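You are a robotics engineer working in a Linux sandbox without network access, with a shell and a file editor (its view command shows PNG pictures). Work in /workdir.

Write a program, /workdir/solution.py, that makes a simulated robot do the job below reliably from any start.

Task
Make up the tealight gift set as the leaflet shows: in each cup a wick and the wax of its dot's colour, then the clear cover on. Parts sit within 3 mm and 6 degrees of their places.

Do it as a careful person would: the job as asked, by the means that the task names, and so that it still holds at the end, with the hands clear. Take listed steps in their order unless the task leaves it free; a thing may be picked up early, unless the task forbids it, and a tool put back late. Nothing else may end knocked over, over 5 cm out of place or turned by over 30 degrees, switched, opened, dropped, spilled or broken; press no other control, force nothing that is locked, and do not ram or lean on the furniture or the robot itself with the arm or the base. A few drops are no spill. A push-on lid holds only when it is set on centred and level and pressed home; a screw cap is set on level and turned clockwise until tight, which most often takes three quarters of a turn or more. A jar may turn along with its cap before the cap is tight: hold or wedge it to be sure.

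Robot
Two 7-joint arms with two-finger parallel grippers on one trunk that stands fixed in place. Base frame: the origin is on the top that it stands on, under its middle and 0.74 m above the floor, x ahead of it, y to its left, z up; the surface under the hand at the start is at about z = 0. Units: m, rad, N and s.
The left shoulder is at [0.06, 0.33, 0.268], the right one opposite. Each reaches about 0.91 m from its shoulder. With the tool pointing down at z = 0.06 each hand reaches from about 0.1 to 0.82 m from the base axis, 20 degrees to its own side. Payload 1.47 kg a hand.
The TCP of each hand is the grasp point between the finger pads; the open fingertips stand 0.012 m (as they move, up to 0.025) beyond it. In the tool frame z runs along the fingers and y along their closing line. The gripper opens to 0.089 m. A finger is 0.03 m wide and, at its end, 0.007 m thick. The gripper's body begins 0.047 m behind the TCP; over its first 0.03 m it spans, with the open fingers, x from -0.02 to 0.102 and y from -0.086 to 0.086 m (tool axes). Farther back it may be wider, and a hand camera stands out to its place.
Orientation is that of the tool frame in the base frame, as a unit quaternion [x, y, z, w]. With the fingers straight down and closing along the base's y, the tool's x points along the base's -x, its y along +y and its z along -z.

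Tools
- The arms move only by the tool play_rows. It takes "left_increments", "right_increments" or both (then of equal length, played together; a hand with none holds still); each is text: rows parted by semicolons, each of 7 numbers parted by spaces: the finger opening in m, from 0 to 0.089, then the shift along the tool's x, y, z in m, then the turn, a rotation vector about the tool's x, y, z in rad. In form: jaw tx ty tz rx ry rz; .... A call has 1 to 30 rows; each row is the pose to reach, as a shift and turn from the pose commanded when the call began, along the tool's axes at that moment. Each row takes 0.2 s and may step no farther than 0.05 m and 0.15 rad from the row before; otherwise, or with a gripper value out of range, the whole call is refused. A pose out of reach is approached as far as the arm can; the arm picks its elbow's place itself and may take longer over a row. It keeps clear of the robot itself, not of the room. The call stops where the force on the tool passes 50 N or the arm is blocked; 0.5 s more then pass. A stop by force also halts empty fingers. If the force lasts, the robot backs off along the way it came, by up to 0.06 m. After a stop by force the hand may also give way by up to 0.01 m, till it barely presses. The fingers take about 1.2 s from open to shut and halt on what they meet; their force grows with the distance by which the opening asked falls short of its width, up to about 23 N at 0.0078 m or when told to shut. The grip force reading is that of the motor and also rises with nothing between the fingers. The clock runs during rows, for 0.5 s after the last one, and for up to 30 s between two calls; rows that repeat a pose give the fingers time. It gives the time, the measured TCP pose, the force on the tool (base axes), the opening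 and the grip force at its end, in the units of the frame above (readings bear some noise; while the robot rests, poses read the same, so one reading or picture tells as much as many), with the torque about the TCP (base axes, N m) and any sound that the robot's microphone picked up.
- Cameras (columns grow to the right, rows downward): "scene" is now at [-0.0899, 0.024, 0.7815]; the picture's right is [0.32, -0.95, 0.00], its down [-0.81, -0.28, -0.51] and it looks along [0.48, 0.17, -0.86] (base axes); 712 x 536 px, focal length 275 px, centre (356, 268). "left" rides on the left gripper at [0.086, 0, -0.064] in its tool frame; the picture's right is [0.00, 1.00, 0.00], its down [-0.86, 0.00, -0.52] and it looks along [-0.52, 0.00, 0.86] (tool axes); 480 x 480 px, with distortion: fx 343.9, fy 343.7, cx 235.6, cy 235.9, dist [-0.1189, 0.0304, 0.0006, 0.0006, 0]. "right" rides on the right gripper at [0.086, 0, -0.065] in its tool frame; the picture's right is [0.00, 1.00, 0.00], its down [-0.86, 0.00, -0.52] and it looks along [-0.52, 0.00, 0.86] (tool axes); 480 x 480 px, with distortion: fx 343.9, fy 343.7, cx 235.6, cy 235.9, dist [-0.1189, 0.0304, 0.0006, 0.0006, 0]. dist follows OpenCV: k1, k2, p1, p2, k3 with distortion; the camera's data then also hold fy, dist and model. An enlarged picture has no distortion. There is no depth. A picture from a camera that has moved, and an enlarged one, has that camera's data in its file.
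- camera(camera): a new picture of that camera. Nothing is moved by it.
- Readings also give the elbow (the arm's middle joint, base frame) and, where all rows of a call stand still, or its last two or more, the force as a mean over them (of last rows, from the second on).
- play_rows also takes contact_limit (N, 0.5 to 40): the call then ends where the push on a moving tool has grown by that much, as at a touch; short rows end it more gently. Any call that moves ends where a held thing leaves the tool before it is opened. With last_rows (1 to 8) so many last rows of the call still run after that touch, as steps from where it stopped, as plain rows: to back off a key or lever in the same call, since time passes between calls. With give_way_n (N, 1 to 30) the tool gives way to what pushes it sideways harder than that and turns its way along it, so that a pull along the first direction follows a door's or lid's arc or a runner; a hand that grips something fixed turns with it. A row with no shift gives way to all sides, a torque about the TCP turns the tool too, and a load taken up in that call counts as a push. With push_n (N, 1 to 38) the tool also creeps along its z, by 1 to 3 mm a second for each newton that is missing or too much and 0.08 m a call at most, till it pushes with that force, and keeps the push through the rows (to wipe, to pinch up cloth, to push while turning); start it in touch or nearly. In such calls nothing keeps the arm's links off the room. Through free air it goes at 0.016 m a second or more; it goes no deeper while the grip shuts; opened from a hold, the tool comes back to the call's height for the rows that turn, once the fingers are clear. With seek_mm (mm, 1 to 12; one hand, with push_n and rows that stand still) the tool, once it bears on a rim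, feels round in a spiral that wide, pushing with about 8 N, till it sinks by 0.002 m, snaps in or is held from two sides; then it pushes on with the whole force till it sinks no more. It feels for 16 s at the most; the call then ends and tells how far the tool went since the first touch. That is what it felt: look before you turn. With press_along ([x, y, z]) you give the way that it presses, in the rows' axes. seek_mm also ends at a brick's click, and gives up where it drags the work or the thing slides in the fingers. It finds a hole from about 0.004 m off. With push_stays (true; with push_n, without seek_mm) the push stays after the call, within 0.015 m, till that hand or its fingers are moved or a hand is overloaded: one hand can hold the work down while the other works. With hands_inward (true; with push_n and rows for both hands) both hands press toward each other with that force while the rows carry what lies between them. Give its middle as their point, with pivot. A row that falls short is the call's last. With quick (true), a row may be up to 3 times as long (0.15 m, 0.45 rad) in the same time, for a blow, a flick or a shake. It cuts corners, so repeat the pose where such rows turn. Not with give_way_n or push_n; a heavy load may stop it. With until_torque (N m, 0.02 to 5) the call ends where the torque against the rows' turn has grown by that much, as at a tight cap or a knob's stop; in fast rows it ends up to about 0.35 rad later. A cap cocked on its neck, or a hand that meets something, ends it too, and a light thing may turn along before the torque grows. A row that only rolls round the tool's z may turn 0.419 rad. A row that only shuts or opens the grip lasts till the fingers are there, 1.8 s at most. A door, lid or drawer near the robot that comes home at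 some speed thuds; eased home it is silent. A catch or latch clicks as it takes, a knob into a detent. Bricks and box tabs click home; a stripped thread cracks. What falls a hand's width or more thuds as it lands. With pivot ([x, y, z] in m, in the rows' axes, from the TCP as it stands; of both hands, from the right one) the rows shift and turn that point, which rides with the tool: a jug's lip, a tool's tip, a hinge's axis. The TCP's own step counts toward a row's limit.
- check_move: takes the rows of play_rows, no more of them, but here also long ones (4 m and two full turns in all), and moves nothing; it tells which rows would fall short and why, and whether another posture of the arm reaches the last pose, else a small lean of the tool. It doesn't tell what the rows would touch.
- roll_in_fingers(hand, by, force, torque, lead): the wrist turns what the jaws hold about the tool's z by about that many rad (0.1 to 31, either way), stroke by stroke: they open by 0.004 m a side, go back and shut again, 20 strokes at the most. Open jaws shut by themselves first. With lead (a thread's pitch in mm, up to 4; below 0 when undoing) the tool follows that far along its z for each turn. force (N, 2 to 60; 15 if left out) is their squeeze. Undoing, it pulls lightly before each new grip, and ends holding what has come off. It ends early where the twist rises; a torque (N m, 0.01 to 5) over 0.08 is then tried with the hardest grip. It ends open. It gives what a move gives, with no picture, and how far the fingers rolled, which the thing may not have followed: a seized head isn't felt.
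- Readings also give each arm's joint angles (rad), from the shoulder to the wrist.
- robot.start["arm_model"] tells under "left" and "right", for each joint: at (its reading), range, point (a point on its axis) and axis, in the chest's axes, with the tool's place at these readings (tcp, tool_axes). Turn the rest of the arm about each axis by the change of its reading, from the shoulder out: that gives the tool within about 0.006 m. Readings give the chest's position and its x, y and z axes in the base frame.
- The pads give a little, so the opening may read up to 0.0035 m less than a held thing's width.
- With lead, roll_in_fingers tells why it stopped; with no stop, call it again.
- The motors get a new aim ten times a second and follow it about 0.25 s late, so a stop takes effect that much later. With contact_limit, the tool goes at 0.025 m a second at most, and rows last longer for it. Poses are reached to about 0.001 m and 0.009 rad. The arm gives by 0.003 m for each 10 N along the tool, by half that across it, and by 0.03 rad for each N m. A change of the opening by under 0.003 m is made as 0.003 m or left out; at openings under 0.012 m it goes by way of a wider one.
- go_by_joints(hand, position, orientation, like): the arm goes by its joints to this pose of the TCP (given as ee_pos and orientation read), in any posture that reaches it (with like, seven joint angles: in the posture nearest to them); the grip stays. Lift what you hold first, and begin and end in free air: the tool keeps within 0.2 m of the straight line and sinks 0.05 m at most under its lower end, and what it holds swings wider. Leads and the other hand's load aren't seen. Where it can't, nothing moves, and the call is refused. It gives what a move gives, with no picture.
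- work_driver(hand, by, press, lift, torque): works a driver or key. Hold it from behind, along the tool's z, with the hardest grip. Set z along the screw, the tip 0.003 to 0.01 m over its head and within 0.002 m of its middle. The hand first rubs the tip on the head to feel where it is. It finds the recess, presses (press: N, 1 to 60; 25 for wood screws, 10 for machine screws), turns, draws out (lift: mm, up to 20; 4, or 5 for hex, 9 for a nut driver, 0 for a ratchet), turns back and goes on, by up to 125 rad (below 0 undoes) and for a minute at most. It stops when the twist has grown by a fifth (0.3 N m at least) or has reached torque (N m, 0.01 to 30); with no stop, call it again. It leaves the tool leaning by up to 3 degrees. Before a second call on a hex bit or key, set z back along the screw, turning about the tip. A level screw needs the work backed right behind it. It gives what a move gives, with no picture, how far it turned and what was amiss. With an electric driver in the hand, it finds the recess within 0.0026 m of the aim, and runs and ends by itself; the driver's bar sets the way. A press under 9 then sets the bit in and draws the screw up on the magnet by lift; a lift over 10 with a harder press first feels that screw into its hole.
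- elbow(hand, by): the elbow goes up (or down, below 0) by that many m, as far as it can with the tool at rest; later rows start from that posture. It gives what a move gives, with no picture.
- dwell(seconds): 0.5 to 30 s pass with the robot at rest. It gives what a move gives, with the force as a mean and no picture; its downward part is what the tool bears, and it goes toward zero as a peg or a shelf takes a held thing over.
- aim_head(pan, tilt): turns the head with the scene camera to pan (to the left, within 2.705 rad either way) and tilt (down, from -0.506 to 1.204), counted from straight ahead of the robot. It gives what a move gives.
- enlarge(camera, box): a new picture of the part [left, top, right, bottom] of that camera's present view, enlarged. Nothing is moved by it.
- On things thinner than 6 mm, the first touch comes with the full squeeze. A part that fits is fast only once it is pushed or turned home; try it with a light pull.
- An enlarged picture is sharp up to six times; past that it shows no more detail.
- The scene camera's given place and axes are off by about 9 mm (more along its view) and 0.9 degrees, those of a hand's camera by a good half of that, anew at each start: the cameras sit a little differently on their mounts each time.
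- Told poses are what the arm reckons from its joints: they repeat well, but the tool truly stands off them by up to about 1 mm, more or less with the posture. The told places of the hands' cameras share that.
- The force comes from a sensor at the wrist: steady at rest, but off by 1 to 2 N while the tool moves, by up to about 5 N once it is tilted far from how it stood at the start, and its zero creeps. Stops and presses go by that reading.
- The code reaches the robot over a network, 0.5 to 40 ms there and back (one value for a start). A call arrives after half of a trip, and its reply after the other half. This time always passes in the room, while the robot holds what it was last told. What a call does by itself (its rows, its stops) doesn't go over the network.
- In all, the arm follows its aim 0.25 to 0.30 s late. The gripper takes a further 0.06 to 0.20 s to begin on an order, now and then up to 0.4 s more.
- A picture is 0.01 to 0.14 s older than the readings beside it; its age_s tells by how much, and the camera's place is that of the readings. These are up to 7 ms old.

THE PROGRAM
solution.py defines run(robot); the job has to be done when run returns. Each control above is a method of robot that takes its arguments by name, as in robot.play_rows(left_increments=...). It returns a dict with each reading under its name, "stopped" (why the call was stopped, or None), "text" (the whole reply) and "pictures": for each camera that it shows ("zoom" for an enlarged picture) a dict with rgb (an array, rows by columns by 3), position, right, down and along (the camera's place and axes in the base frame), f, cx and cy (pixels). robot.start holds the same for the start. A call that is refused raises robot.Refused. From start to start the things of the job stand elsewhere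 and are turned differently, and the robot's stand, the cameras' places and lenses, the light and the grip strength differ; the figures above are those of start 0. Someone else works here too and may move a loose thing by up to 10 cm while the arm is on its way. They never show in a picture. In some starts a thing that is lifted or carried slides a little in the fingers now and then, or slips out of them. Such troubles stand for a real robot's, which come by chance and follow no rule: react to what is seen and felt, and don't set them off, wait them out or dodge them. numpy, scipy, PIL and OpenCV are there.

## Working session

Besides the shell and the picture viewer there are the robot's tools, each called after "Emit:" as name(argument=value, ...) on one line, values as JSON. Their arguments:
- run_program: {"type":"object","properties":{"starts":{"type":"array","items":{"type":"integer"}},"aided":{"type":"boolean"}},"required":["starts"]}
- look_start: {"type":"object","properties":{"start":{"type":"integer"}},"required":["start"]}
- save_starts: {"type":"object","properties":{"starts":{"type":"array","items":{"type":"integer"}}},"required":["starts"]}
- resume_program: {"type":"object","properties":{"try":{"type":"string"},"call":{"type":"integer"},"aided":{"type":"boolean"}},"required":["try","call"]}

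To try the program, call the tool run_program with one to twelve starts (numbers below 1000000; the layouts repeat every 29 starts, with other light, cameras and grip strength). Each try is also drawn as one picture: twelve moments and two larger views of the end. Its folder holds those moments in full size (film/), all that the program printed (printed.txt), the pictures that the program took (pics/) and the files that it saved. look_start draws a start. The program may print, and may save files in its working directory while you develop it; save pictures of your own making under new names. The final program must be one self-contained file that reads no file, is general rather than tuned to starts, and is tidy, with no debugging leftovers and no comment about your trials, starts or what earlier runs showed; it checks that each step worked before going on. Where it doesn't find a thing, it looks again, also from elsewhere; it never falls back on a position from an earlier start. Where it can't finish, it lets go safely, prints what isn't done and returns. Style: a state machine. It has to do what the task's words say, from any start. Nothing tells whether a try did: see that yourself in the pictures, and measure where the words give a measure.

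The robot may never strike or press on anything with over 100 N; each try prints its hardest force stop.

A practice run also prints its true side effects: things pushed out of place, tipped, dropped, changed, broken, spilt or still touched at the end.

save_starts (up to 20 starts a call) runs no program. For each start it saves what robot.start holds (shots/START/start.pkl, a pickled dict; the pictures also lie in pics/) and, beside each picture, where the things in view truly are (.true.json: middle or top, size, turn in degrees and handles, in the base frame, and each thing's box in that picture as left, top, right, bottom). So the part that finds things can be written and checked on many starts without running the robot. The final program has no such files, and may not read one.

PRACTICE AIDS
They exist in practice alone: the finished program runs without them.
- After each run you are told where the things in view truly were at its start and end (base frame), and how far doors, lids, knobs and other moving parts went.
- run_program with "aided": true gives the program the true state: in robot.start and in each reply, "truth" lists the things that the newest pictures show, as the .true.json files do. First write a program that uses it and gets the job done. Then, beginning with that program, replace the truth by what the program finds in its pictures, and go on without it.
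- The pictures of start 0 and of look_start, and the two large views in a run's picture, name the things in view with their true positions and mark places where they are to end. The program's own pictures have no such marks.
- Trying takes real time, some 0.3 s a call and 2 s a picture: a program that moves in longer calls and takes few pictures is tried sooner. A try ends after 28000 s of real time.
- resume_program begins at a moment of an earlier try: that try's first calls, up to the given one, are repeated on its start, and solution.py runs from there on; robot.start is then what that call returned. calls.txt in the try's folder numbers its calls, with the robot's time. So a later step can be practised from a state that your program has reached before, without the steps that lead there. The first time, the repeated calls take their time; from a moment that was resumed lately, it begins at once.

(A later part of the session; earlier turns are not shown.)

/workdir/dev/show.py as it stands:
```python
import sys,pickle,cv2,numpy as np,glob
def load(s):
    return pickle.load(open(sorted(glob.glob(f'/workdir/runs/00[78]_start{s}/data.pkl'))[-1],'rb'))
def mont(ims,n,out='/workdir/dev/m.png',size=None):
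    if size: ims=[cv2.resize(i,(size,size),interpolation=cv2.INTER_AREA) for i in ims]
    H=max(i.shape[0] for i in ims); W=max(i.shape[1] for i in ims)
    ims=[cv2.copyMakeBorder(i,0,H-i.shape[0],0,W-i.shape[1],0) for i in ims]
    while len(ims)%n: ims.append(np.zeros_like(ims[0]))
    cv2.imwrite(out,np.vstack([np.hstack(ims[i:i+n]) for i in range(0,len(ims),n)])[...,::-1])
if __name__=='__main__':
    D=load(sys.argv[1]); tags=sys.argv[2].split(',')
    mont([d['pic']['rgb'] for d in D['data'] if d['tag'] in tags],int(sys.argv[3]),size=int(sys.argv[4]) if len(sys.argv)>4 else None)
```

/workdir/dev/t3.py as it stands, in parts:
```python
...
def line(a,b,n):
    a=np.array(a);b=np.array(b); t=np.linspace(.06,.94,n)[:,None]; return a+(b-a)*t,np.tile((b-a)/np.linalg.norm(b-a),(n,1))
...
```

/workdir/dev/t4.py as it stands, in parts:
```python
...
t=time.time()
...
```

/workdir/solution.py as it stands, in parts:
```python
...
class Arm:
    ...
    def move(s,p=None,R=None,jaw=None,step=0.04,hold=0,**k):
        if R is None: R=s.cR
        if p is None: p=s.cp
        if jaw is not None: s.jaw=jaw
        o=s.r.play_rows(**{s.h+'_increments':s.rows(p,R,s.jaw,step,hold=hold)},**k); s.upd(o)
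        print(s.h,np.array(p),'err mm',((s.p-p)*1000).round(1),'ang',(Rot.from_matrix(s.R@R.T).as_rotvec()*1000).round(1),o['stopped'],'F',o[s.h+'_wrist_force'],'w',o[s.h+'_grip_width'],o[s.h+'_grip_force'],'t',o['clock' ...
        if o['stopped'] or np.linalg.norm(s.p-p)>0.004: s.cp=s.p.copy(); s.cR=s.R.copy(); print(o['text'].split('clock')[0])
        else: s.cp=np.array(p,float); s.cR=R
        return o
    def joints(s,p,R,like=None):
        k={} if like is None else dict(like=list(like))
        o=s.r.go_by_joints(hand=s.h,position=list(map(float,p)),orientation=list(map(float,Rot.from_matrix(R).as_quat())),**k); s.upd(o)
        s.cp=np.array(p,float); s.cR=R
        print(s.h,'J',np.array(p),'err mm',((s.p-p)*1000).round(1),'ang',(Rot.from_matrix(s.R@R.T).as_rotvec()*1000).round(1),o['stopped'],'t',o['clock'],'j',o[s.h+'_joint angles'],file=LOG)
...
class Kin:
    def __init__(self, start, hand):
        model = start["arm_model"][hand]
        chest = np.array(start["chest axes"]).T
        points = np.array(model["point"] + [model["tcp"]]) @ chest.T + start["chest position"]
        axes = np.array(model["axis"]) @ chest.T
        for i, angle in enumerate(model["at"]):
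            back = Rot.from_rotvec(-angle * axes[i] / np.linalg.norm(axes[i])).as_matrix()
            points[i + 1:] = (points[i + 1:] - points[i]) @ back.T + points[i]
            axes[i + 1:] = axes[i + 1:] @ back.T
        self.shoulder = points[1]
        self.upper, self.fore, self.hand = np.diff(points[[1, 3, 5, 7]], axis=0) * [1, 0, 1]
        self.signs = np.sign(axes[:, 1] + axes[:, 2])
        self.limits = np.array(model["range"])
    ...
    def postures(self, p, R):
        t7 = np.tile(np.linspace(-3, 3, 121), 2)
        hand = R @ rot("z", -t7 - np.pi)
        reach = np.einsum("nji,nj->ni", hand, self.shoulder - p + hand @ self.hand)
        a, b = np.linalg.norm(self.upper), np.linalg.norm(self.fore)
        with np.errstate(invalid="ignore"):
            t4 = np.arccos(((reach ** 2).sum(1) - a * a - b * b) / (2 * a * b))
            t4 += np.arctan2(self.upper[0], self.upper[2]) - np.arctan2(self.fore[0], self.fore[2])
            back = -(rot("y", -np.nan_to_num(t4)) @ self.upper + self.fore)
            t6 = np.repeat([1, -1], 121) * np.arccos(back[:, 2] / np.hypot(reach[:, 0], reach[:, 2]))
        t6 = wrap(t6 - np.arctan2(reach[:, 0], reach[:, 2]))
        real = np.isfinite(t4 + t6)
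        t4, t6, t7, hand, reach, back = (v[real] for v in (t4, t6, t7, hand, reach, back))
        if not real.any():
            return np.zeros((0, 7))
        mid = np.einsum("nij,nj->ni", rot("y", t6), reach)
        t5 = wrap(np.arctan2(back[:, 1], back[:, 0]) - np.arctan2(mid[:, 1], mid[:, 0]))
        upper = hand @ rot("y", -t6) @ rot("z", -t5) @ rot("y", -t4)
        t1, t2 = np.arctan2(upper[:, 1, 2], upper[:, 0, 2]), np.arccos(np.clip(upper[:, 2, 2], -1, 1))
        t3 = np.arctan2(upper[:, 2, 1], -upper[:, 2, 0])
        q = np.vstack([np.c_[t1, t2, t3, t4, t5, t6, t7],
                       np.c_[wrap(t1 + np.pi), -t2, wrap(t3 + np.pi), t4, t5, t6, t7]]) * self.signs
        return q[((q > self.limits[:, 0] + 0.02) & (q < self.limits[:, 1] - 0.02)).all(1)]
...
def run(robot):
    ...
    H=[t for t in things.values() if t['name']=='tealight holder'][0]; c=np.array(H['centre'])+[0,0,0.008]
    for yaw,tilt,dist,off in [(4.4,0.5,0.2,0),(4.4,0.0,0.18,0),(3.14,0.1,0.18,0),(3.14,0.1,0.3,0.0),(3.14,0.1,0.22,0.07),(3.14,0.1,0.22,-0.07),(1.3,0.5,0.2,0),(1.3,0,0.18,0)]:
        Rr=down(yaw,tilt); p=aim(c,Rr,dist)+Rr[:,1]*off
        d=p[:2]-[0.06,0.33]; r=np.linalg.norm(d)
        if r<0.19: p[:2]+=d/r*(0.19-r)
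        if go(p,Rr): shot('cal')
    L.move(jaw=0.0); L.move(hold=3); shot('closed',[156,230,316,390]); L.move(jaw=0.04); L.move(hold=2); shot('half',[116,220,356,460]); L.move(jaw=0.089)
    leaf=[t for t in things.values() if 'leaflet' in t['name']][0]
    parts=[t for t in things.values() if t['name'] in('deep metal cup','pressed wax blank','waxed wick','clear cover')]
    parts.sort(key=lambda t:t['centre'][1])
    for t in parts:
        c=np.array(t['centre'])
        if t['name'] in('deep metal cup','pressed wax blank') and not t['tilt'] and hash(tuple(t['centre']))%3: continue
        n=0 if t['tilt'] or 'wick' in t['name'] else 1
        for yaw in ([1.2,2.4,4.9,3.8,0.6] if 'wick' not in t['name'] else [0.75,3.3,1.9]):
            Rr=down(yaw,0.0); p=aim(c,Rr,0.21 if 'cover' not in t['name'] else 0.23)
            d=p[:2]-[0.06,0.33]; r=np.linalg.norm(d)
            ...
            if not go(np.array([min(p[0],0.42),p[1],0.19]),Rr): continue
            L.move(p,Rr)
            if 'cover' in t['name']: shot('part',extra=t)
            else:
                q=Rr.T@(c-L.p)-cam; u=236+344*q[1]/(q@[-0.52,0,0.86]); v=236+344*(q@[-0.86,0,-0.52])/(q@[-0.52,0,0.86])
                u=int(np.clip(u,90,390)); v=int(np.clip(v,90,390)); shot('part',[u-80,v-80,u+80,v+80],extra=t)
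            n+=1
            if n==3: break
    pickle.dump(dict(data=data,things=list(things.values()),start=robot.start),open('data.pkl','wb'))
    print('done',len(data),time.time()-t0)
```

View /workdir/dev/m.png

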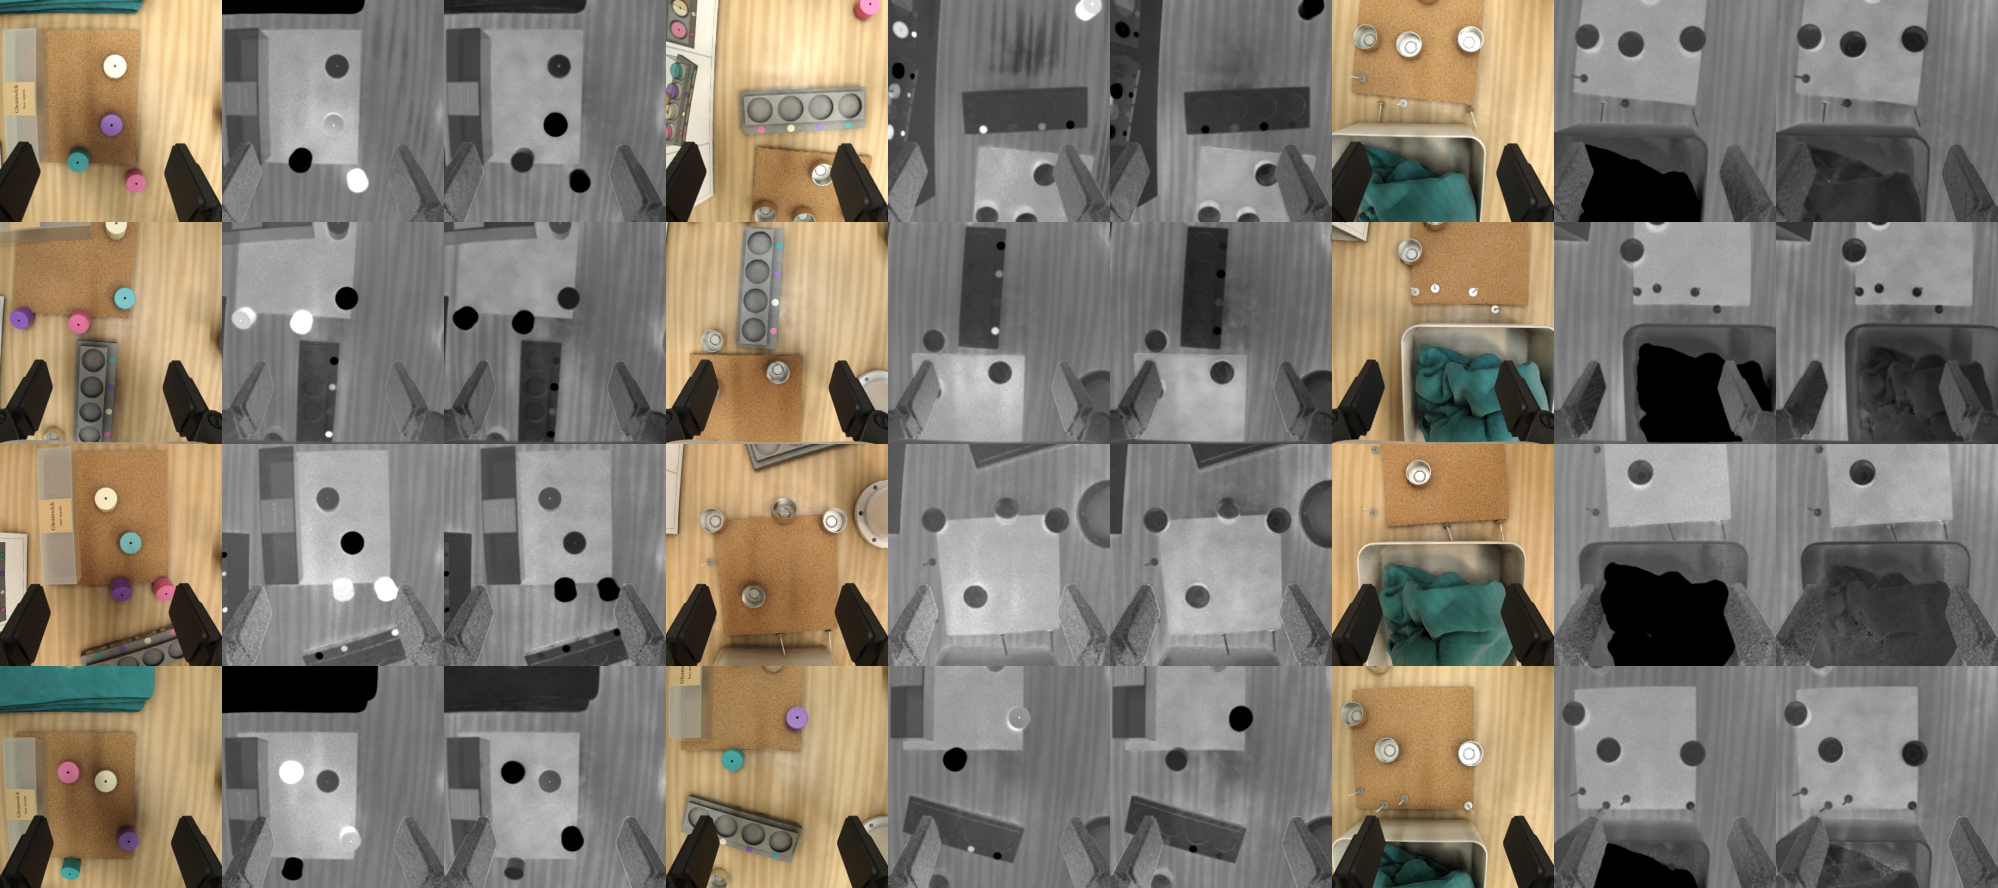

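```bash
mkdir -p /workdir/src; cd /workdir; cat > src/a_head.py <<'E'
"""Makes up the tealight gift set: four cups, four wicks, four waxes, then the clear cover.

The left hand does the work and finds everything with its own camera, whose mount is
calibrated on the holder. Lengths are in metres, in the base frame unless noted.
"""
from dataclasses import dataclass, field, replace
from functools import cached_property
from itertools import combinations, product

import cv2
import numpy as np
from scipy import ndimage
from scipy.optimize import least_squares
from scipy.spatial.transform import Rotation

UP = np.array([0.0, 0.0, 1.0])

# Holder, in its own frame: x along the row of pockets, the dots on the -y side.
POCKET_X = 0.051 * (np.arange(4) - 1.5)
POCKET_RADIUS, POCKET_FLOOR, PLATFORM_TOP = 0.0212, 0.016, 0.0235
DOT_Y, DOT_RADIUS, LEDGE_TOP = -0.0346, 0.0063, 0.016
BASE_OUTLINE = (0.110, -0.0416, 0.032)
PLATFORM_OUTLINE = (0.1025, -0.024, 0.024)

# Colours as (log R/G, log G/B).
HUES = {"pink": (0.65, -0.32), "purple": (0.36, -0.62), "teal": (-0.7, 0.03), "cream": (0.08, 0.25)}


# ---------------------------------------------------------------- geometry

def unit(v):
    return v / np.maximum(np.linalg.norm(v, axis=-1, keepdims=True), 1e-12)


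def wrap(angle):
    return (angle + np.pi) % (2 * np.pi) - np.pi


def rot(axis, angle):
    v = np.zeros(np.shape(angle) + (3,))
    v[..., "xyz".index(axis)] = angle
    return Rotation.from_rotvec(v).as_matrix()


def turn(rotvec):
    return Rotation.from_rotvec(rotvec).as_matrix()


def grid(*ranges):
    return np.stack(np.meshgrid(*ranges, indexing="ij"), -1).reshape(-1, len(ranges))


def circle(centre, radius, count):
    """Points and tangents of a level circle."""
    a = np.linspace(0, 2 * np.pi, count, endpoint=False)
    return centre + radius * np.c_[np.cos(a), np.sin(a), 0 * a], np.c_[-np.sin(a), np.cos(a), 0 * a]


def segment(a, b, count):
    a, b = np.array(a, float), np.array(b, float)
    return a + (b - a) * np.linspace(0.06, 0.94, count)[:, None], np.tile(unit(b - a), (count, 1))


def rectangle(half_x, y0, y1, z):
    c = [(-half_x, y0, z), (half_x, y0, z), (half_x, y1, z), (-half_x, y1, z)]
    return join(segment(c[i], c[(i + 1) % 4], 12 if i % 2 else 28) for i in range(4))


def join(curves):
    return tuple(np.concatenate(part) for part in zip(*curves))


def placed(pose, points):
    """Points of a flat thing's own frame, for its pose (x, y, yaw) on the table."""
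    return np.asarray(points) @ rot("z", pose[2]).T + [pose[0], pose[1], 0]
E
cat > src/b_view.py <<'E'


# ---------------------------------------------------------------- pictures

class View:
    """A picture of the hand camera. `mount` is the shared correction of the camera's told pose."""

    def __init__(self, picture, mount, tool):
        self.rgb, self.mount, self.tool = picture["rgb"], mount, tool
        self.told_place = np.array(picture["position"], float)
        self.told_axes = Rotation.from_matrix(
            np.column_stack([picture["right"], picture["down"], picture["along"]])).as_matrix()
        self.focal = np.array([picture["f"], picture.get("fy", picture["f"])], float)
        self.middle = np.array([picture["cx"], picture["cy"]], float)
        self.dist = np.array(picture.get("dist", np.zeros(5)), float)
        self.size = np.array(self.rgb.shape[1::-1])

    @property
    def place(self):
        return self.told_place + self.told_axes @ self.mount[:3]

    @property
    def axes(self):
        return self.told_axes @ turn(self.mount[3:])

    @cached_property
    def tones(self):
        """Per pixel log R/G and log G/B, which shadows leave alone, and log brightness."""
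        r, g, b = cv2.split(np.log(cv2.GaussianBlur(self.rgb.astype(np.float32), (0, 0), 0.7) + 4))
        return cv2.merge([r - g, g - b, (r + g + b) / 3])

    def project(self, points):
        q = (points - self.place) @ self.axes
        xy = np.clip(q[..., :2] / np.maximum(q[..., 2:], 1e-3), -1.3, 1.3)
        if self.dist.any():
            k1, k2, p1, p2, k3 = self.dist
            x, y = xy[..., 0], xy[..., 1]
            r = x * x + y * y
            gain = 1 + r * (k1 + r * (k2 + r * k3))
            xy = np.stack([x * gain + 2 * p1 * x * y + p2 * (r + 2 * x * x),
                           y * gain + 2 * p2 * x * y + p1 * (r + 2 * y * y)], -1)
        return xy * self.focal + self.middle

    def on_level(self, pixels, z):
        """Where the pixels' rays meet the level z."""
        matrix = np.array([[self.focal[0], 0, self.middle[0]], [0, self.focal[1], self.middle[1]], [0, 0, 1]])
        xy = cv2.undistortPoints(np.array(pixels, float).reshape(-1, 1, 2), matrix, self.dist).reshape(-1, 2)
        rays = np.c_[xy, np.ones(len(xy))] @ self.axes.T
        return self.place + rays * (z - self.place[2]) / np.minimum(rays[:, 2:], -1e-3)

    def scale(self, point):
        """Pixels per metre at a point."""
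        return self.focal[0] / max((point - self.place) @ self.axes[:, 2], 0.02)

    def shows(self, pixels):
        return sample(self.open, pixels) > 0.99

    @cached_property
    def open(self):
        """1 where the scene shows, 0 where the black gripper may be in the way."""
        dark = (cv2.blur(self.rgb.max(2), (5, 5)) < 62).astype(np.uint8)
        size = int(11 * self.focal[0] / 344) | 1
        disc = cv2.getStructuringElement(cv2.MORPH_ELLIPSE, (size, size))
        return 1 - cv2.dilate(cv2.morphologyEx(dark, cv2.MORPH_OPEN, disc), disc).astype(np.float32)


def sample(image, pixels):
    """Bilinear reading of an image, 0 outside it."""
    flat = np.asarray(pixels, np.float32).reshape(-1, 2)
    width = 1024
    padded = np.zeros((len(flat) // width + 1, width, 2), np.float32)
    padded.reshape(-1, 2)[:len(flat)] = flat
    values = cv2.remap(image, padded, None, cv2.INTER_LINEAR).reshape((-1,) + image.shape[2:])
    return values[:len(flat)].reshape(np.shape(pixels)[:-1] + image.shape[2:])


EDGE_GAIN = np.array([2.0, 2.0, 1.0])


def normals(view, points, tangents):
    """A curve's pixels, and its normals there: outward for a loop that runs anticlockwise as seen."""
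    pixels = view.project(points)
    along = unit(view.project(points + 1e-4 * tangents) - pixels)
    return pixels, along[..., ::-1] * [-1, 1]


def nearest_edges(view, points, tangents, reach):
    """The strongest edge within `reach` (m) across a curve: its pixels, normals and which are sound."""
    pixels, across = normals(view, points, tangents)
    span = max(reach * view.scale(points.mean(0)), 1.75) + 1
    steps = np.arange(-span, span + 0.01, 0.25)
    probes = pixels[:, None] + across[:, None] * steps[:, None]
    slope = ndimage.gaussian_filter1d(sample(view.tones, probes), 2.5, axis=1, order=1, mode="nearest")
    strength = 4 * np.linalg.norm(slope * EDGE_GAIN, axis=2)
    peak = strength[:, 3:-3].argmax(1) + 3
    before, at, after = (strength[np.arange(len(peak)), peak + k] for k in (-1, 0, 1))
    offset = steps[peak] + 0.125 * np.clip((before - after) / (before - 2 * at + after - 1e-9), -1, 1)
    sound = (at > 0.015) & (at >= before) & (at >= after) & view.shows(probes[:, [0, -1]]).all(1)
    return pixels + across * offset[:, None], across, sound


def fit_edges(views, curves, guess, reaches, prior=None):
    """Fits the parameters of curves(parameters, view) to the edges in the views.

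    Returns them with the share of the visible curve that lies on an edge.
    """
    x = np.array(guess, float)
    share = 0.0
    for reach in reaches:
        found = []
        for view in views:
            points, tangents, visible = curves(x, view)
            pixels, across, sound = nearest_edges(view, points, tangents, reach)
            seen = visible & view.shows(view.project(points))
            found.append((pixels, across, sound & seen, seen, view.scale(points.mean(0))))

        def misses(y):
            return np.concatenate([((view.project(curves(y, view)[0]) - pixels) * across).sum(1)[used] / scale
                                   for view, (pixels, across, used, _, scale) in zip(views, found)]) * 1000

        def residuals(y):
            return np.r_[misses(y), (y - x) * 3, prior(y) if prior else []]

        x = least_squares(residuals, x, loss="cauchy", f_scale=max(0.15, 250 * reach), x_scale=1e-3, max_nfev=6).x
        share = (np.abs(misses(x)) < 0.35).sum() / max(sum(f[3].sum() for f in found), 1)
    return x, share
E
cat > src/c_holder.py <<'E'


# ---------------------------------------------------------------- the holder

DOTS = np.array([(x, DOT_Y, LEDGE_TOP) for x in POCKET_X])
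POCKETS = np.array([(x, 0, PLATFORM_TOP) for x in POCKET_X])


def hue_of(tones):
    """Index into HUES of the strong colour that each tone shows, or -1."""
    u, v = tones[..., 0], tones[..., 1]
    return np.select([u < -0.2, (v < -0.07) & (u > 0.1) & (u + v > 0.03), (v < -0.1) & (u > 0.08)], [2, 0, 1], -1)


def coloured_dots(view):
    """The strongly coloured spots of a dot's size, as (hue index, point on the ledge's level)."""
    hues = hue_of(view.tones)
    spots = []
    for hue in range(3):
        _, _, stats, middles = cv2.connectedComponentsWithStats((hues == hue).astype(np.uint8))
        for area, middle in zip(stats[1:, 4], middles[1:]):
            if area >= 15:
                point, right, below = view.on_level(middle + [[0, 0], [1, 0], [0, 1]], LEDGE_TOP)
                if 0.45 < area * np.cross(below - point, right - point)[2] / (np.pi * DOT_RADIUS ** 2) < 1.9:
                    spots.append((hue, point))
    return spots


def holder_likeness(view, pose):
    """How well a view shows four dots on a grey strip with the grey platform behind it, up to 1."""
    grey = [(x, DOT_Y, LEDGE_TOP) for x in (-0.1, -0.063, -0.051, -0.039, 0, 0.039, 0.051, 0.063, 0.1)]
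    grey += [(x, y, PLATFORM_TOP) for x in (-0.1, -0.051, 0, 0.051, 0.1) for y in (-0.02, 0.02)]
    pixels = view.project(placed(pose, np.vstack([DOTS, grey])))
    if not view.shows(pixels[:4]).all():
        return 0.0
    tones = sample(view.tones, pixels)
    strip = np.median(tones[4:13], 0)
    marked = np.linalg.norm(tones[:4] - strip, axis=1) > 0.18
    plain = (np.linalg.norm(tones[4:, :2] - strip[:2], axis=1) < 0.11)[view.shows(pixels[4:])]
    colours = len(set(hue_of(tones[:4])))
    return float(marked.all() and colours == 4 and np.abs(strip[:2]).sum() < 0.4) * plain.sum() / max(len(plain), 12)


def holder_guesses(view):
    """Poses of the holder that the dots in one view speak for, as (likeness, pose), best first."""
    guesses = []
    for (hue_a, a), (hue_b, b) in combinations(coloured_dots(view), 2):
        for i, j in product(range(4), repeat=2):
            gap = POCKET_X[j] - POCKET_X[i]
            if hue_a != hue_b and abs(gap) > 0.06 and abs(np.linalg.norm(b - a) / abs(gap) - 1) < 0.1:
                yaw = np.arctan2(*((b - a) / gap)[1::-1])
                pose = np.r_[((a + b - rot("z", yaw) @ (DOTS[i] + DOTS[j])) / 2)[:2], yaw]
                guesses.append((holder_likeness(view, pose), pose))
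    return sorted((g for g in guesses if g[0] > 0.55), key=lambda g: -g[0])


def find_holder(views):
    """The pose that most views agree on, or None."""
    guesses = [g for view in views for g in holder_guesses(view)[:3]]

    def support(guess):
        return guess[0] + sum(score for score, pose in guesses if np.linalg.norm(pose[:2] - guess[1][:2]) < 0.02
                              and abs(wrap(pose[2] - guess[1][2])) < 0.2)

    return max(guesses, key=support)[1] if guesses else None


def holder_curves(pose, empty=range(4)):
    curves = [circle(POCKETS[i], POCKET_RADIUS, 40) for i in empty] + [circle(dot, DOT_RADIUS, 24) for dot in DOTS]
    if len(empty) == 4:
        curves += [rectangle(*BASE_OUTLINE, LEDGE_TOP), rectangle(*PLATFORM_OUTLINE, PLATFORM_TOP)]
    points, tangents = join(curves)
    return placed(pose, points), tangents @ rot("z", pose[2]).T, np.ones(len(points), bool)


def calibrate(views, mount, pose):
    """Fits the camera's mount (in place) and the holder's pose to views of the empty holder."""
    spots = []
    for view in views:
        for _, point in coloured_dots(view):
            gaps = np.linalg.norm(placed(pose, DOTS) - point, axis=1)
            if gaps.min() < 0.023:
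                spots.append((view, gaps.argmin(), view.project(point)))

    def prior(x):
        return x[3:] / [0.02, 0.02, 0.03, 0.05, 0.05, 0.05]

    def dot_misses(x):
        mount[:] = x[3:]
        dots = placed(x[:3], DOTS)
        return np.concatenate([view.project(dots[i]) - pixel for view, i, pixel in spots] + [prior(x)])

    def curves(x, _):
        mount[:] = x[3:]
        points, tangents = shape
        return placed(x[:3], points), tangents @ rot("z", x[2]).T, np.ones(len(points), bool)

    shape = holder_curves(np.zeros(3))[:2]
    x = least_squares(dot_misses, np.r_[pose, mount], loss="soft_l1", x_scale=1e-2).x
    x, share = fit_edges(views, curves, x, (0.002, 0.001, 0.0007), prior)
    mount[:] = x[3:]
    return x[:3], share
E
cat > dev/build.py <<'E'
import glob,sys
parts=sorted(glob.glob('/workdir/src/[a-y]_*.py'))
txt=''.join(open(p).read() for p in parts)
open('/workdir/dev/sol.py','w').write(txt)
if len(sys.argv)>1:
    extra=''.join(open(p).read() for p in sys.argv[1:] if p!='-')
    open('/workdir/solution.py','w').write(txt+extra)
E
cat > dev/tc.py <<'E'
import sys,time,pickle; sys.path.insert(0,'/workdir/dev')
import show
from sol import *
np.set_printoptions(precision=4,suppress=True,linewidth=200)
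out={}
for s in [1,9,10,11,13,15,21,22,24,25,27,28]:
    D=show.load(s); mount=np.zeros(6); t=time.time()
    V={k:[View(d['pic'],mount,(d['p'],d['R'],d['w'])) for d in D['data'] if d['tag']==k] for k in('survey','high','cal')}
    p0=find_holder(V['survey']+V['high'])
    H=[t for t in D['things'] if 'holder' in t['name']][0]; yaw=np.radians(H['yaw'])
    tr=np.r_[np.array(H['centre'][:2])+0.0048*np.array([-np.sin(yaw),np.cos(yaw)]),yaw]
    vs=V['cal']+[v for v in V['survey'] if holder_guesses(v)]
    p,sh=calibrate(vs,mount,p0)
    res=[fit_edges([v],lambda x,_:holder_curves(x),p,(0.001,0.0007))[0]-p for v in vs]
    print(s,len(vs),'coarse',((p0-tr)[:2]*1000).round(1),'fine',((p-tr)[:2]*1000).round(1),np.degrees(wrap(p[2]-tr[2])).round(1),'mount',(mount*1000).round(1),round(sh,2),'res',(np.abs(res).max(0)*1000).round(2),round(time.time()-t,1))
    out[s]=(mount.copy(),p)
pickle.dump(out,open('/workdir/dev/cal.pkl','wb'))
E
python3 dev/build.py; python3 dev/tc.py
```

```text
1 10 coarse [-4.4  4.4] fine [-0.7  0.7] 0.4 mount [-4.2 -4.2 -7.9  4.  -5.  -5. ] 0.68 res [0.51 0.23 1.36] 2.4
9 10 coarse [ 2.9 -6.6] fine [ 0.5 -1.1] -0.3 mount [  0.5   2.  -10.8   5.6   0.4  -9.4] 0.57 res [0.41 0.86 1.93] 2.3
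10 8 coarse [1.5 1.8] fine [-0.8 -0.8] -0.1 mount [ 1.7 -2.7 -6.6  0.4 -0.7 -7.4] 0.69 res [0.25 0.35 4.8 ] 2.0
11 9 coarse [3.4 0.3] fine [-1.1 -0.9] -0.2 mount [ 3.3 -2.3 -2.6 -2.1  2.   4.1] 0.71 res [0.21 0.37 1.07] 2.1
13 10 coarse [-1.  -2.8] fine [ 0.5 -2. ] 0.0 mount [-0.1  2.9 -1.   6.   0.4  7.3] 0.65 res [0.59 0.54 1.6 ] 2.4
15 10 coarse [-1.1  3.2] fine [ 0.3 -0.6] 0.4 mount [-3.7 -4.4 -1.3 -1.1  8.4 -3.3] 0.68 res [0.31 0.42 1.79] 2.3
21 10 coarse [2.1 2.7] fine [ 1.1 -0.4] 0.3 mount [ 1.2 -2.1  0.9  0.6  1.5  5.5] 0.67 res [0.23 0.25 2.33] 2.4
22 9 coarse [2.2 3.8] fine [1.  1.3] 0.3 mount [  1.8  -3.3   3.3  -3.6   3.1 -10.8] 0.67 res [0.38 0.3  1.96] 1.5
24 12 coarse [9.5 1.8] fine [1.1 1.2] 0.3 mount [  3.8   1.7   4.7   0.2   6.6 -10.4] 0.67 res [0.46 0.55 6.42] 1.9
25 10 coarse [-4.  -0.6] fine [-0.2  1.4] -0.2 mount [-3.8  0.6 -5.4 -7.6 -7.1  4.3] 0.69 res [0.25 0.3  1.8 ] 1.5
27 11 coarse [1.8 1.1] fine [1.4 0.1] -0.3 mount [ 2.3  3.4  5.6  8.  -6.1 -3.2] 0.6 res [0.59 0.4  3.04] 1.6
28 10 coarse [-1.7 -1.8] fine [-0.8 -3.1] 0.5 mount [ 0.5 -0.5  3.1 -0.7 -4.8  2.9] 0.55 res [0.5  0.58 5.21] 2.3
```

```bash
cd /workdir; cat > dev/tc2.py <<'E'
import sys,time,pickle; sys.path.insert(0,'/workdir/dev')
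import show
from sol import *
np.set_printoptions(precision=2,suppress=True,linewidth=220)
C=pickle.load(open('dev/cal.pkl','rb'))
g0=np.array([0.051,0.0212,0.0235,-0.0346,0.0063,0.016,0.11,-0.0416,0.032,0.1025,0.024,0.0235,0.016,0])
print('pitch rp zp dy rd zd bl by0 by1 pl pw zt zb df')
for s in [1,9,13,24,27,28]:
    D=show.load(s); mount=C[s][0].copy(); p=C[s][1]
    V={k:[View(d['pic'],mount,(d['p'],d['R'],d['w'])) for d in D['data'] if d['tag']==k] for k in('survey','high','cal')}
    vs=V['cal']+[v for v in V['survey'] if holder_guesses(v)]
    f0=vs[0].focal.copy()
    import functools
    @functools.lru_cache(4)
    def shape(g):
        pitch,rp,zp,dy,rd,zd,bl,by0,by1,pl,pw,zt,zb,df=g
        X=pitch*(np.arange(4)-1.5)
        return join([circle([x,0,zp],rp,40) for x in X]+[circle([x,dy,zd],rd,24) for x in X]+[rectangle(bl,by0,by1,zb),rectangle(pl,-pw,pw,zt)])
    def curves(x,v):
        mount[:]=x[3:9]; v.focal=f0*(1+x[-1]); P,T=shape(tuple(x[9:])); return placed(x[:3],P),T@rot('z',x[2]).T,np.ones(len(P),bool)
    x,sh=fit_edges(vs,curves,np.r_[p,mount,g0],(0.001,0.0007),lambda x:[(x[9]-0.051)*1e5,(x[14]-0.016)*1e5])
    print(s,x[9:]*1000,(x[3:9]-C[s][0])*1000,round(sh,2))
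    if s==28:
        ims=[]
        for v in vs[:8]:
            im=cv2.resize(v.rgb,None,fx=2,fy=2); uv=v.project(curves(x,v)[0])
            for u in uv: im[int(np.clip(u[1]*2+1,0,959)),int(np.clip(u[0]*2+1,0,959))]=(255,0,0)
            c=(uv.mean(0)*2).astype(int); a=np.clip(c-[420,200],0,[120,560]); ims.append(im[a[1]:a[1]+400,a[0]:a[0]+840])
        show.mont(ims[:4],2)
E
python3 dev/tc2.py
```

```text
pitch rp zp dy rd zd bl by0 by1 pl pw zt zb df
1 [ 51.04  21.13  22.39 -34.4    6.51  16.   109.92 -41.77  31.88 102.04  23.99  23.6   15.16   0.83] [-0.06 -0.14  0.62 -0.08  0.35 -0.14] 0.83
9 [ 51.08  21.07  22.24 -34.34   6.5   16.   110.1  -41.9   31.99 102.18  24.05  23.34  14.74  -0.62] [-0.1  -0.24  0.92 -0.27  0.51 -0.15] 0.66
13 [ 51.02  21.16  22.14 -34.43   6.51  16.   109.93 -41.76  31.82 102.08  24.03  23.48  14.88   4.75] [-0.29 -0.7  -0.06 -2.65  1.58 -0.14] 0.81
24 [ 51.15  21.17  22.24 -34.47   6.54  16.   110.23 -41.9   31.94 102.27  24.07  23.68  15.17  -2.7 ] [ 0.27 -0.61  0.86 -2.09 -0.94 -0.22] 0.87
27 [ 51.    21.11  21.67 -34.34   6.5   15.5  109.72 -41.79  31.83 101.95  23.94  23.22  14.5    2.23] [-0.14 -0.6   0.95 -1.29  0.89  0.13] 0.82
28 [ 51.    21.08  22.46 -34.36   6.48  16.   109.71 -41.66  31.89 101.98  24.02  23.95  15.18  10.72] [-0.21  0.09 -1.72  0.52  1.18 -0.15] 0.69
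```

View /workdir/dev/m.png

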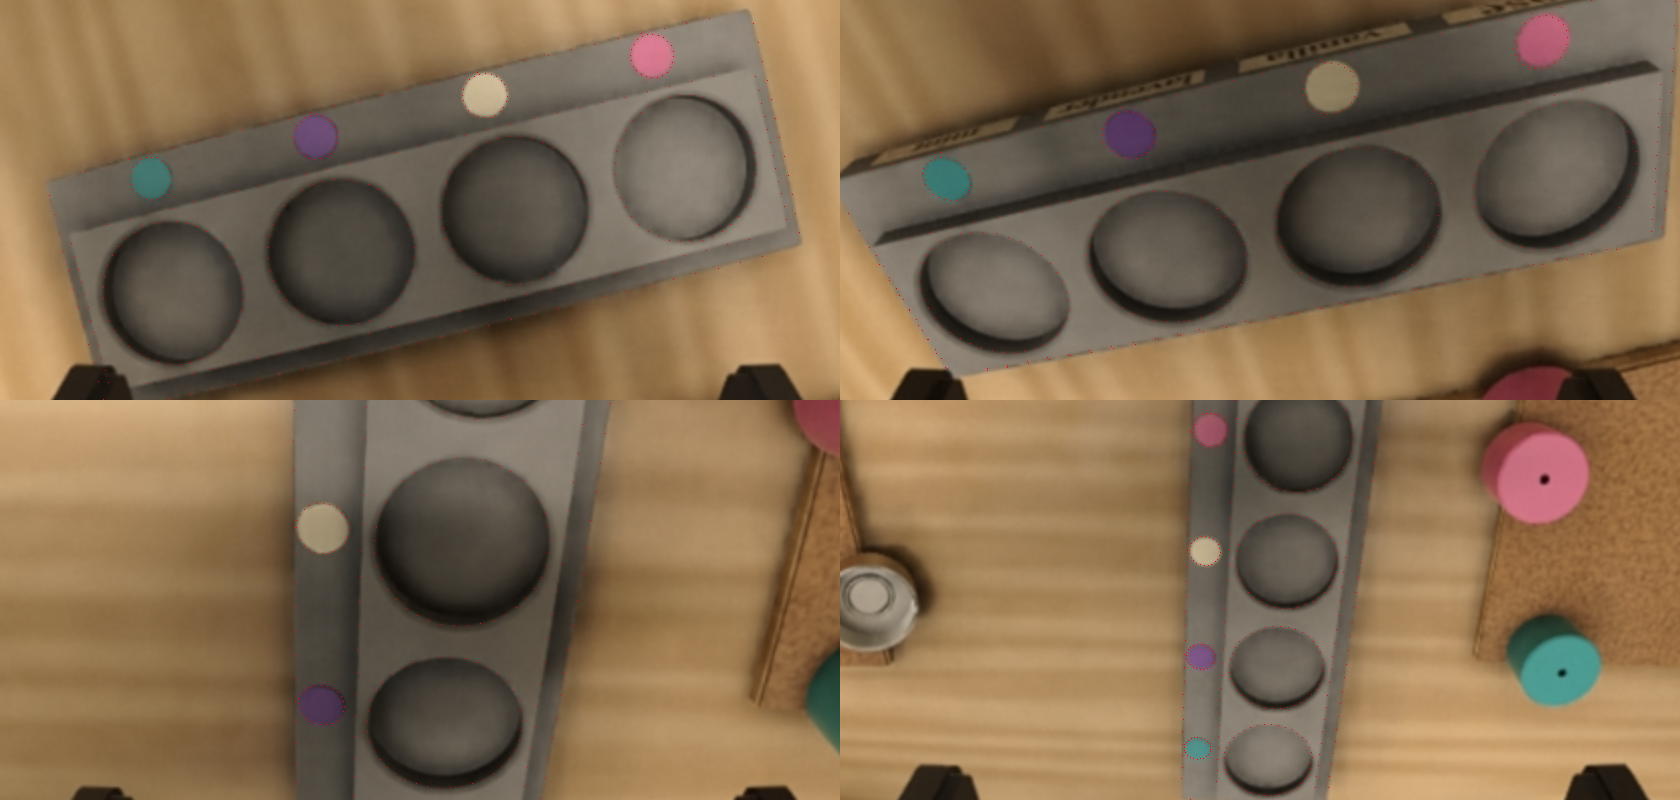

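```bash
cd /workdir; python3 - <<'E'
import re
p='src/a_head.py'; t=open(p).read()
t=t.replace('''POCKET_RADIUS, POCKET_FLOOR, PLATFORM_TOP = 0.0212, 0.016, 0.0235
DOT_Y, DOT_RADIUS, LEDGE_TOP = -0.0346, 0.0063, 0.016
BASE_OUTLINE = (0.110, -0.0416, 0.032)
PLATFORM_OUTLINE = (0.1025, -0.024, 0.024)''','''POCKET_RADIUS, POCKET_EDGE, POCKET_FLOOR = 0.0211, 0.0223, 0.015
DOT_Y, DOT_RADIUS, DOT_TOP = -0.0344, 0.0065, 0.016
BASE_OUTLINE, LEDGE_TOP = (0.110, -0.0418, 0.0319), 0.015
PLATFORM_OUTLINE, PLATFORM_TOP = (0.102, -0.024, 0.024), 0.0236''')
open(p,'w').write(t)
p='src/c_holder.py'; t=open(p).read()
t=t.replace("DOTS = np.array([(x, DOT_Y, LEDGE_TOP)","DOTS = np.array([(x, DOT_Y, DOT_TOP)").replace("(x, 0, PLATFORM_TOP) for x in POCKET_X","(x, 0, POCKET_EDGE) for x in POCKET_X").replace("[0, 1]], LEDGE_TOP)","[0, 1]], DOT_TOP)")
open(p,'w').write(t)
E
cat > src/k_arm.py <<'E'


# ---------------------------------------------------------------- the arm

DOWN = np.diag([-1.0, 1.0, -1.0])
CAMERA_PLACE, CAMERA_AXIS = np.array([0.086, 0, -0.064]), unit(np.array([-0.52, 0, 0.86]))
WIDE_OPEN = 0.089


def pointing(yaw, lean=0.0):
    """Tool axes: straight down, leant about the closing line (camera side down if positive), turned."""
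    return rot("z", yaw) @ rot("y", lean) @ DOWN


def fingertip(opening):
    """How far the fingertips stand beyond the TCP."""
    return np.interp(opening, [0, 0.02, 0.036, 0.045, 0.06, 0.089], [0.0255, 0.0265, 0.0259, 0.0248, 0.0222, 0.0133])


class Kinematics:
    """Closed-form model of a 7-joint arm with a ball shoulder, from the robot's own description."""

    def __init__(self, start, hand):
        model = start["arm_model"][hand]
        chest = np.array(start["chest axes"]).T
        points = np.array(model["point"] + [model["tcp"]]) @ chest.T + start["chest position"]
        axes = np.array(model["axis"]) @ chest.T
        for i, angle in enumerate(model["at"]):
            back = turn(-angle * unit(axes[i]))
            points[i + 1:] = (points[i + 1:] - points[i]) @ back.T + points[i]
            axes[i + 1:] = axes[i + 1:] @ back.T
        self.shoulder = points[1]
        self.upper, self.fore, self.hand = np.diff(points[[1, 3, 5, 7]], axis=0) * [1, 0, 1]
        self.signs = np.sign(axes[:, 1] + axes[:, 2])
        self.limits = np.array(model["range"])

    def forward(self, joints):
        """TCP places, tool axes, elbows and wrists for rows of joint angles."""
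        t = np.atleast_2d(joints) * self.signs
        upper = rot("z", t[:, 0]) @ rot("y", t[:, 1]) @ rot("z", t[:, 2])
        fore = upper @ rot("y", t[:, 3])
        hand = fore @ rot("z", t[:, 4]) @ rot("y", t[:, 5])
        elbow = self.shoulder + upper @ self.upper
        wrist = elbow + fore @ self.fore
        return wrist + hand @ self.hand, hand @ rot("z", t[:, 6] + np.pi), elbow, wrist

    def postures(self, place, axes):
        """Rows of joint angles that reach a pose, over the range of the last joint."""
        t7 = np.tile(np.linspace(-3, 3, 121), 2)
        hand = axes @ rot("z", -t7 - np.pi)
        reach = np.einsum("nji,nj->ni", hand, self.shoulder - place + hand @ self.hand)
        a, b = np.linalg.norm(self.upper), np.linalg.norm(self.fore)
        with np.errstate(invalid="ignore"):
            t4 = np.arccos(((reach ** 2).sum(1) - a * a - b * b) / (2 * a * b))
            t4 += np.arctan2(self.upper[0], self.upper[2]) - np.arctan2(self.fore[0], self.fore[2])
            back = -(rot("y", -np.nan_to_num(t4)) @ self.upper + self.fore)
            t6 = np.repeat([1, -1], 121) * np.arccos(back[:, 2] / np.hypot(reach[:, 0], reach[:, 2]))
        t6 = wrap(t6 - np.arctan2(reach[:, 0], reach[:, 2]))
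        real = np.isfinite(t4 + t6)
        if not real.any():
            return np.zeros((0, 7))
        t4, t6, t7, hand, reach, back = (v[real] for v in (t4, t6, t7, hand, reach, back))
        mid = np.einsum("nij,nj->ni", rot("y", t6), reach)
        t5 = wrap(np.arctan2(back[:, 1], back[:, 0]) - np.arctan2(mid[:, 1], mid[:, 0]))
        upper = hand @ rot("y", -t6) @ rot("z", -t5) @ rot("y", -t4)
        t1, t2 = np.arctan2(upper[:, 1, 2], upper[:, 0, 2]), np.arccos(np.clip(upper[:, 2, 2], -1, 1))
        t3 = np.arctan2(upper[:, 2, 1], -upper[:, 2, 0])
        q = np.vstack([np.c_[t1, t2, t3, t4, t5, t6, t7],
                       np.c_[wrap(t1 + np.pi), -t2, wrap(t3 + np.pi), t4, t5, t6, t7]]) * self.signs
        return q[((q > self.limits[:, 0] + 0.02) & (q < self.limits[:, 1] - 0.02)).all(1)]

    def strain(self, q):
        """How awkward postures are: twisted, or close to a joint's limit."""
        room = np.minimum(q - self.limits[:, 0], self.limits[:, 1] - q)
        return q[:, 2] ** 2 + 0.5 * q[:, 4] ** 2 + 0.2 * q[:, 0] ** 2 + (0.03 / room).sum(1)

    def best(self, place, axes):
        """The easiest posture for a pose and its strain; (None, inf) if there is none."""
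        q = self.postures(place, axes)
        if not len(q):
            return None, np.inf
        strain = self.strain(q)
        return q[strain.argmin()], strain.min()


class Arm:
    """One arm's readings and elementary moves."""

    def __init__(self, robot, hand):
        self.robot, self.hand, self.model = robot, hand, Kinematics(robot.start, hand)
        self.read(robot.start)
        self.jaw = min(self.width, WIDE_OPEN)

    def read(self, reply):
        """Takes in a reply's readings; True if the move ran to its end."""
        self.reply = reply
        self.place, self.joints, self.force = (np.array(reply[f"{self.hand}_{key}"], float)
                                               for key in ("ee_pos", "joint angles", "wrist_force"))
        self.axes = Rotation.from_quat(reply[f"{self.hand}_orientation"]).as_matrix()
        self.width = reply[f"{self.hand}_grip_width"]
        return not reply.get("stopped")

    def play(self, rows, **options):
        text = ";".join(" ".join(f"{v:.6f}" for v in (self.jaw, *row)) for row in rows)
        return self.read(self.robot.play_rows(**{f"{self.hand}_increments": text}, **options))

    def glide(self, place, axes=None, step=0.025, **options):
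        """Goes to a pose in a straight line."""
        shift = (place - self.place) @ self.axes
        twist = np.zeros(3) if axes is None else Rotation.from_matrix(self.axes.T @ axes).as_rotvec()
        count = int(min(max(np.linalg.norm(shift) / step, np.linalg.norm(twist) / 0.1), 28)) + 1
        return self.play(np.outer(np.r_[1:count + 1, count] / count, np.r_[shift, twist]), **options)

    def shift(self, by, **options):
        return self.glide(self.place + by, **options)

    def grip(self, opening):
        self.jaw = opening
        self.play(np.zeros((1, 6)))
        return self.play(np.zeros((2, 6)))

    def swing(self, joints, pose=None):
        """Goes to a posture by the joints."""
        place, axes = pose or [v[0] for v in self.model.forward(joints)[:2]]
        return self.read(self.robot.go_by_joints(
            hand=self.hand, position=place.tolist(), like=np.asarray(joints).tolist(),
            orientation=Rotation.from_matrix(axes).as_quat().tolist()))
E
cat > dev/x1.py <<'E'


import pickle
np.set_printoptions(precision=4,suppress=True,linewidth=200)
def run(robot):
    LOG=open('log.txt','w',buffering=1)
    L=Arm(robot,'left'); R=Arm(robot,'right'); mount=np.zeros(6); data=[]; truth={}
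    def log(*a): print(*a,'| p',L.place,'w',L.width,L.reply['left_grip_force'],'F',L.force,'stop',L.reply['stopped'],[l for l in L.reply['text'].split('\n') if 'sound' in l.lower() or 'click' in l.lower()],file=LOG)
    def shot(tag,box=None):
        o=robot.camera(camera='left') if box is None else robot.enlarge(camera='left',box=box)
        pic=o['pictures']['left' if box is None else 'zoom']
        data.append(dict(tag=tag,pic=pic,p=L.place,R=L.axes,w=L.width,truth=o.get('truth')))
        v=View(pic,mount,None); v.truth=[t for t in o.get('truth',[]) if 'size' in t]
        for t in v.truth: truth[(t['name'],tuple(t['centre']))]=t
        return v
    def go(p,A):
        q,_=L.model.best(p,A); L.swing(q,(p,A))
    R.read(robot.elbow(hand='right',by=0.3)); R.shift([-0.03,0,0.1]); R.swing(np.array([0.1,-0.6,0,1.6,0,0.9,np.clip(R.joints[6],-2.5,2.5)]))
    L.glide(np.array([np.clip(L.place[0],0.25,0.38),min(L.place[1],0.65),0.33]))
    V=[]
    for y in (-0.1,0.2,0.5):
        A=pointing(np.pi/2,0.45); go(np.array([0.33,y,0.36])-A@CAMERA_PLACE,A); V.append(shot('survey'))
    T=list(truth.values())
    h=find_holder(V); V=[v for v in V if holder_guesses(v)]
    for yaw,lean,dist in [(4.4,0.5,0.2),(4.4,0,0.18),(3.14,0.1,0.2),(1.3,0.5,0.2),(1.3,0,0.18)]:
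        A=pointing(yaw,lean); go(placed(h,[0,0,0.02])-A@(CAMERA_PLACE+CAMERA_AXIS*dist),A); V.append(shot('cal'))
    h,sh=calibrate(V,mount,h); print(h,mount,sh)
    def yaw_for(p,yaws): return min(yaws,key=lambda y:L.model.best(p,pointing(y))[1])
    def hover(p,A,z=0.13):
        L.glide(np.r_[L.place[:2],z]); go(np.r_[p[:2],z],A)
    ZOOM=[106,220,366,480]
    def pick(top,A,depth,size,opening,squeeze):
        p=top+A[:,2]*(depth-fingertip(size)); hover(p-A[:,2]*0.06,A); L.grip(opening); L.glide(p-A[:,2]*0.05,A); L.glide(p-A[:,2]*0.02,A); L.glide(p,A,contact_limit=4); log('at pick',p)
        L.grip(max(size-squeeze,0)); log('gripped'); rel=(top-L.place)@L.axes; L.shift([0,0,0.05]); log('lifted'); return rel
    def put(top,rel,tag,gap,opening,yaws=None):
        A=pointing(yaw_for(top+[0,0,0.05],yaws or [h[2],h[2]+np.pi])); p=top-A@rel
        hover(p,A); L.glide(p+[0,0,gap+0.045],A); shot(tag+' high',ZOOM); L.glide(p+[0,0,gap+0.004],A); L.glide(p+[0,0,gap+0.004],A); log('above',p); shot(tag+' low',ZOOM)
        L.shift([0,0,-gap-0.007],contact_limit=3,step=0.002); log('down',((L.place-p)*1000).round(1)); L.grip(opening); log('open'); L.shift([0,0,0.05]); v=shot(tag+' done',ZOOM)
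        print(tag,top,[(t['name'][-4:],t['centre'],t['tilt']) for t in v.truth if np.linalg.norm(np.array(t['centre'][:2])-top[:2])<0.015 or 'holder' in t['name']],file=LOG)
    def of(n): return sorted([t for t in T if n in t['name'] and not t['tilt']],key=lambda t:t['centre'][1])
    P=placed(h,POCKETS)
    for i,t in enumerate(of('metal cup')):
        top=np.array(t['centre'])+[0,0,0.009]
        rel=pick(top,pointing(np.pi),0.008,0.041,0.056,[0.002,0.004,0.006,0.01][i]); shot('cup held',ZOOM)
        put(np.r_[P[i,:2],0.0345]+rot('z',h[2])@[0,[0,0.001,0.0017,0][i],0],rel,'cup',0.009,0.05)
    for i,t in enumerate(of('wick')):
        top=np.array(t['centre'])+[0,0,0.019]
        if i==0:
            spot=np.array([0.3,0.42,0.009])
            for ang in (0.5,0.75,0.95,1.1,1.25):
                A=pointing(np.pi/2+0.3,0.3); rel=pick(top,A,0.012,0.0024,0.02,0.01)
                B=pointing(np.pi/2+0.3,0.3-ang); ax=B@A.T@UP; foot=spot+[0,0,0.00725*np.sin(ang)+0.0015]
                p=foot+ax*0.038-B@rel; hover(p,B); L.glide(p+[0,0,0.02],B); L.glide(p,B,contact_limit=2); log('tilted',ang); shot('tilt')
                L.grip(0.025); L.shift(-B[:,2]*0.05); L.shift([0,0,0.05]); A=pointing(np.pi/2+0.3,0.3); go(spot-A@(CAMERA_PLACE+CAMERA_AXIS*0.22),A); v=shot('tipped')
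                w=min([t for t in v.truth if 'wick' in t['name']],key=lambda t:np.linalg.norm(np.array(t['centre'])-spot)); print('tip',ang,w['centre'],w['tilt'])
                if w['tilt']: break
                top=np.array(w['centre'])+[0,0,0.019]
            if w['tilt']: continue
        rel=pick(top,pointing(np.pi/2+0.3),0.012,0.0024,0.02,0.01); shot('wick held',ZOOM)
        put(np.r_[P[i,:2],0.0545],rel,'wick',0.02,0.02)
    for i,t in enumerate(of('wax blank')):
        top=np.array(t['centre'])+[0,0,0.012]
        rel=pick(top,pointing(np.pi),[0.005,0.009,0.009,0.012][i],0.036,0.052,0.005); shot('wax held',ZOOM)
        put(np.r_[P[i,:2],0.0405],rel,'wax',0.038,0.046)
    t=of('cover')[0]; top=np.array(t['centre'])+[0,0,0.023]; y=np.radians(t['yaw'])
    A=pointing(yaw_for(top,[y,y+np.pi])); rel=pick(top+A[:,0]*0.0,A,0.02,0.053,0.075,0.005); shot('cover held')
    A=pointing(yaw_for(placed(h,[0,0,0.1]),[h[2],h[2]+np.pi])); p=placed(h,[0,0,0.061])-A@rel
    hover(p,A,0.15); L.glide(p+[0,0,0.055]+rot('z',h[2])@[0,0.07,0],A); shot('cover side'); L.glide(p+[0,0,0.055]+rot('z',h[2])@[0,-0.07,0],A); shot('cover side')
    L.glide(p+[0,0,0.055],A); shot('cover high'); L.glide(p+[0,0,0.014],A); L.glide(p+[0,0,0.014],A); shot('cover low'); log('above',p)
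    for lim in (2,4,8):
        L.glide(p-[0,0,0.004],contact_limit=lim,step=0.002); log('down',lim,((L.place-p)*1000).round(1))
    L.grip(0.075); L.shift([0,0,0.06]); v=shot('cover done'); print([(t['name'][-5:],t['centre'],t['tilt'],t['yaw']) for t in v.truth],file=LOG)
    pickle.dump(dict(data=data,mount=mount,h=h),open('data.pkl','wb'))
E
python3 dev/build.py dev/x1.py; python3 -c "import ast;ast.parse(open('solution.py').read())"
```

```text
(no output)
```

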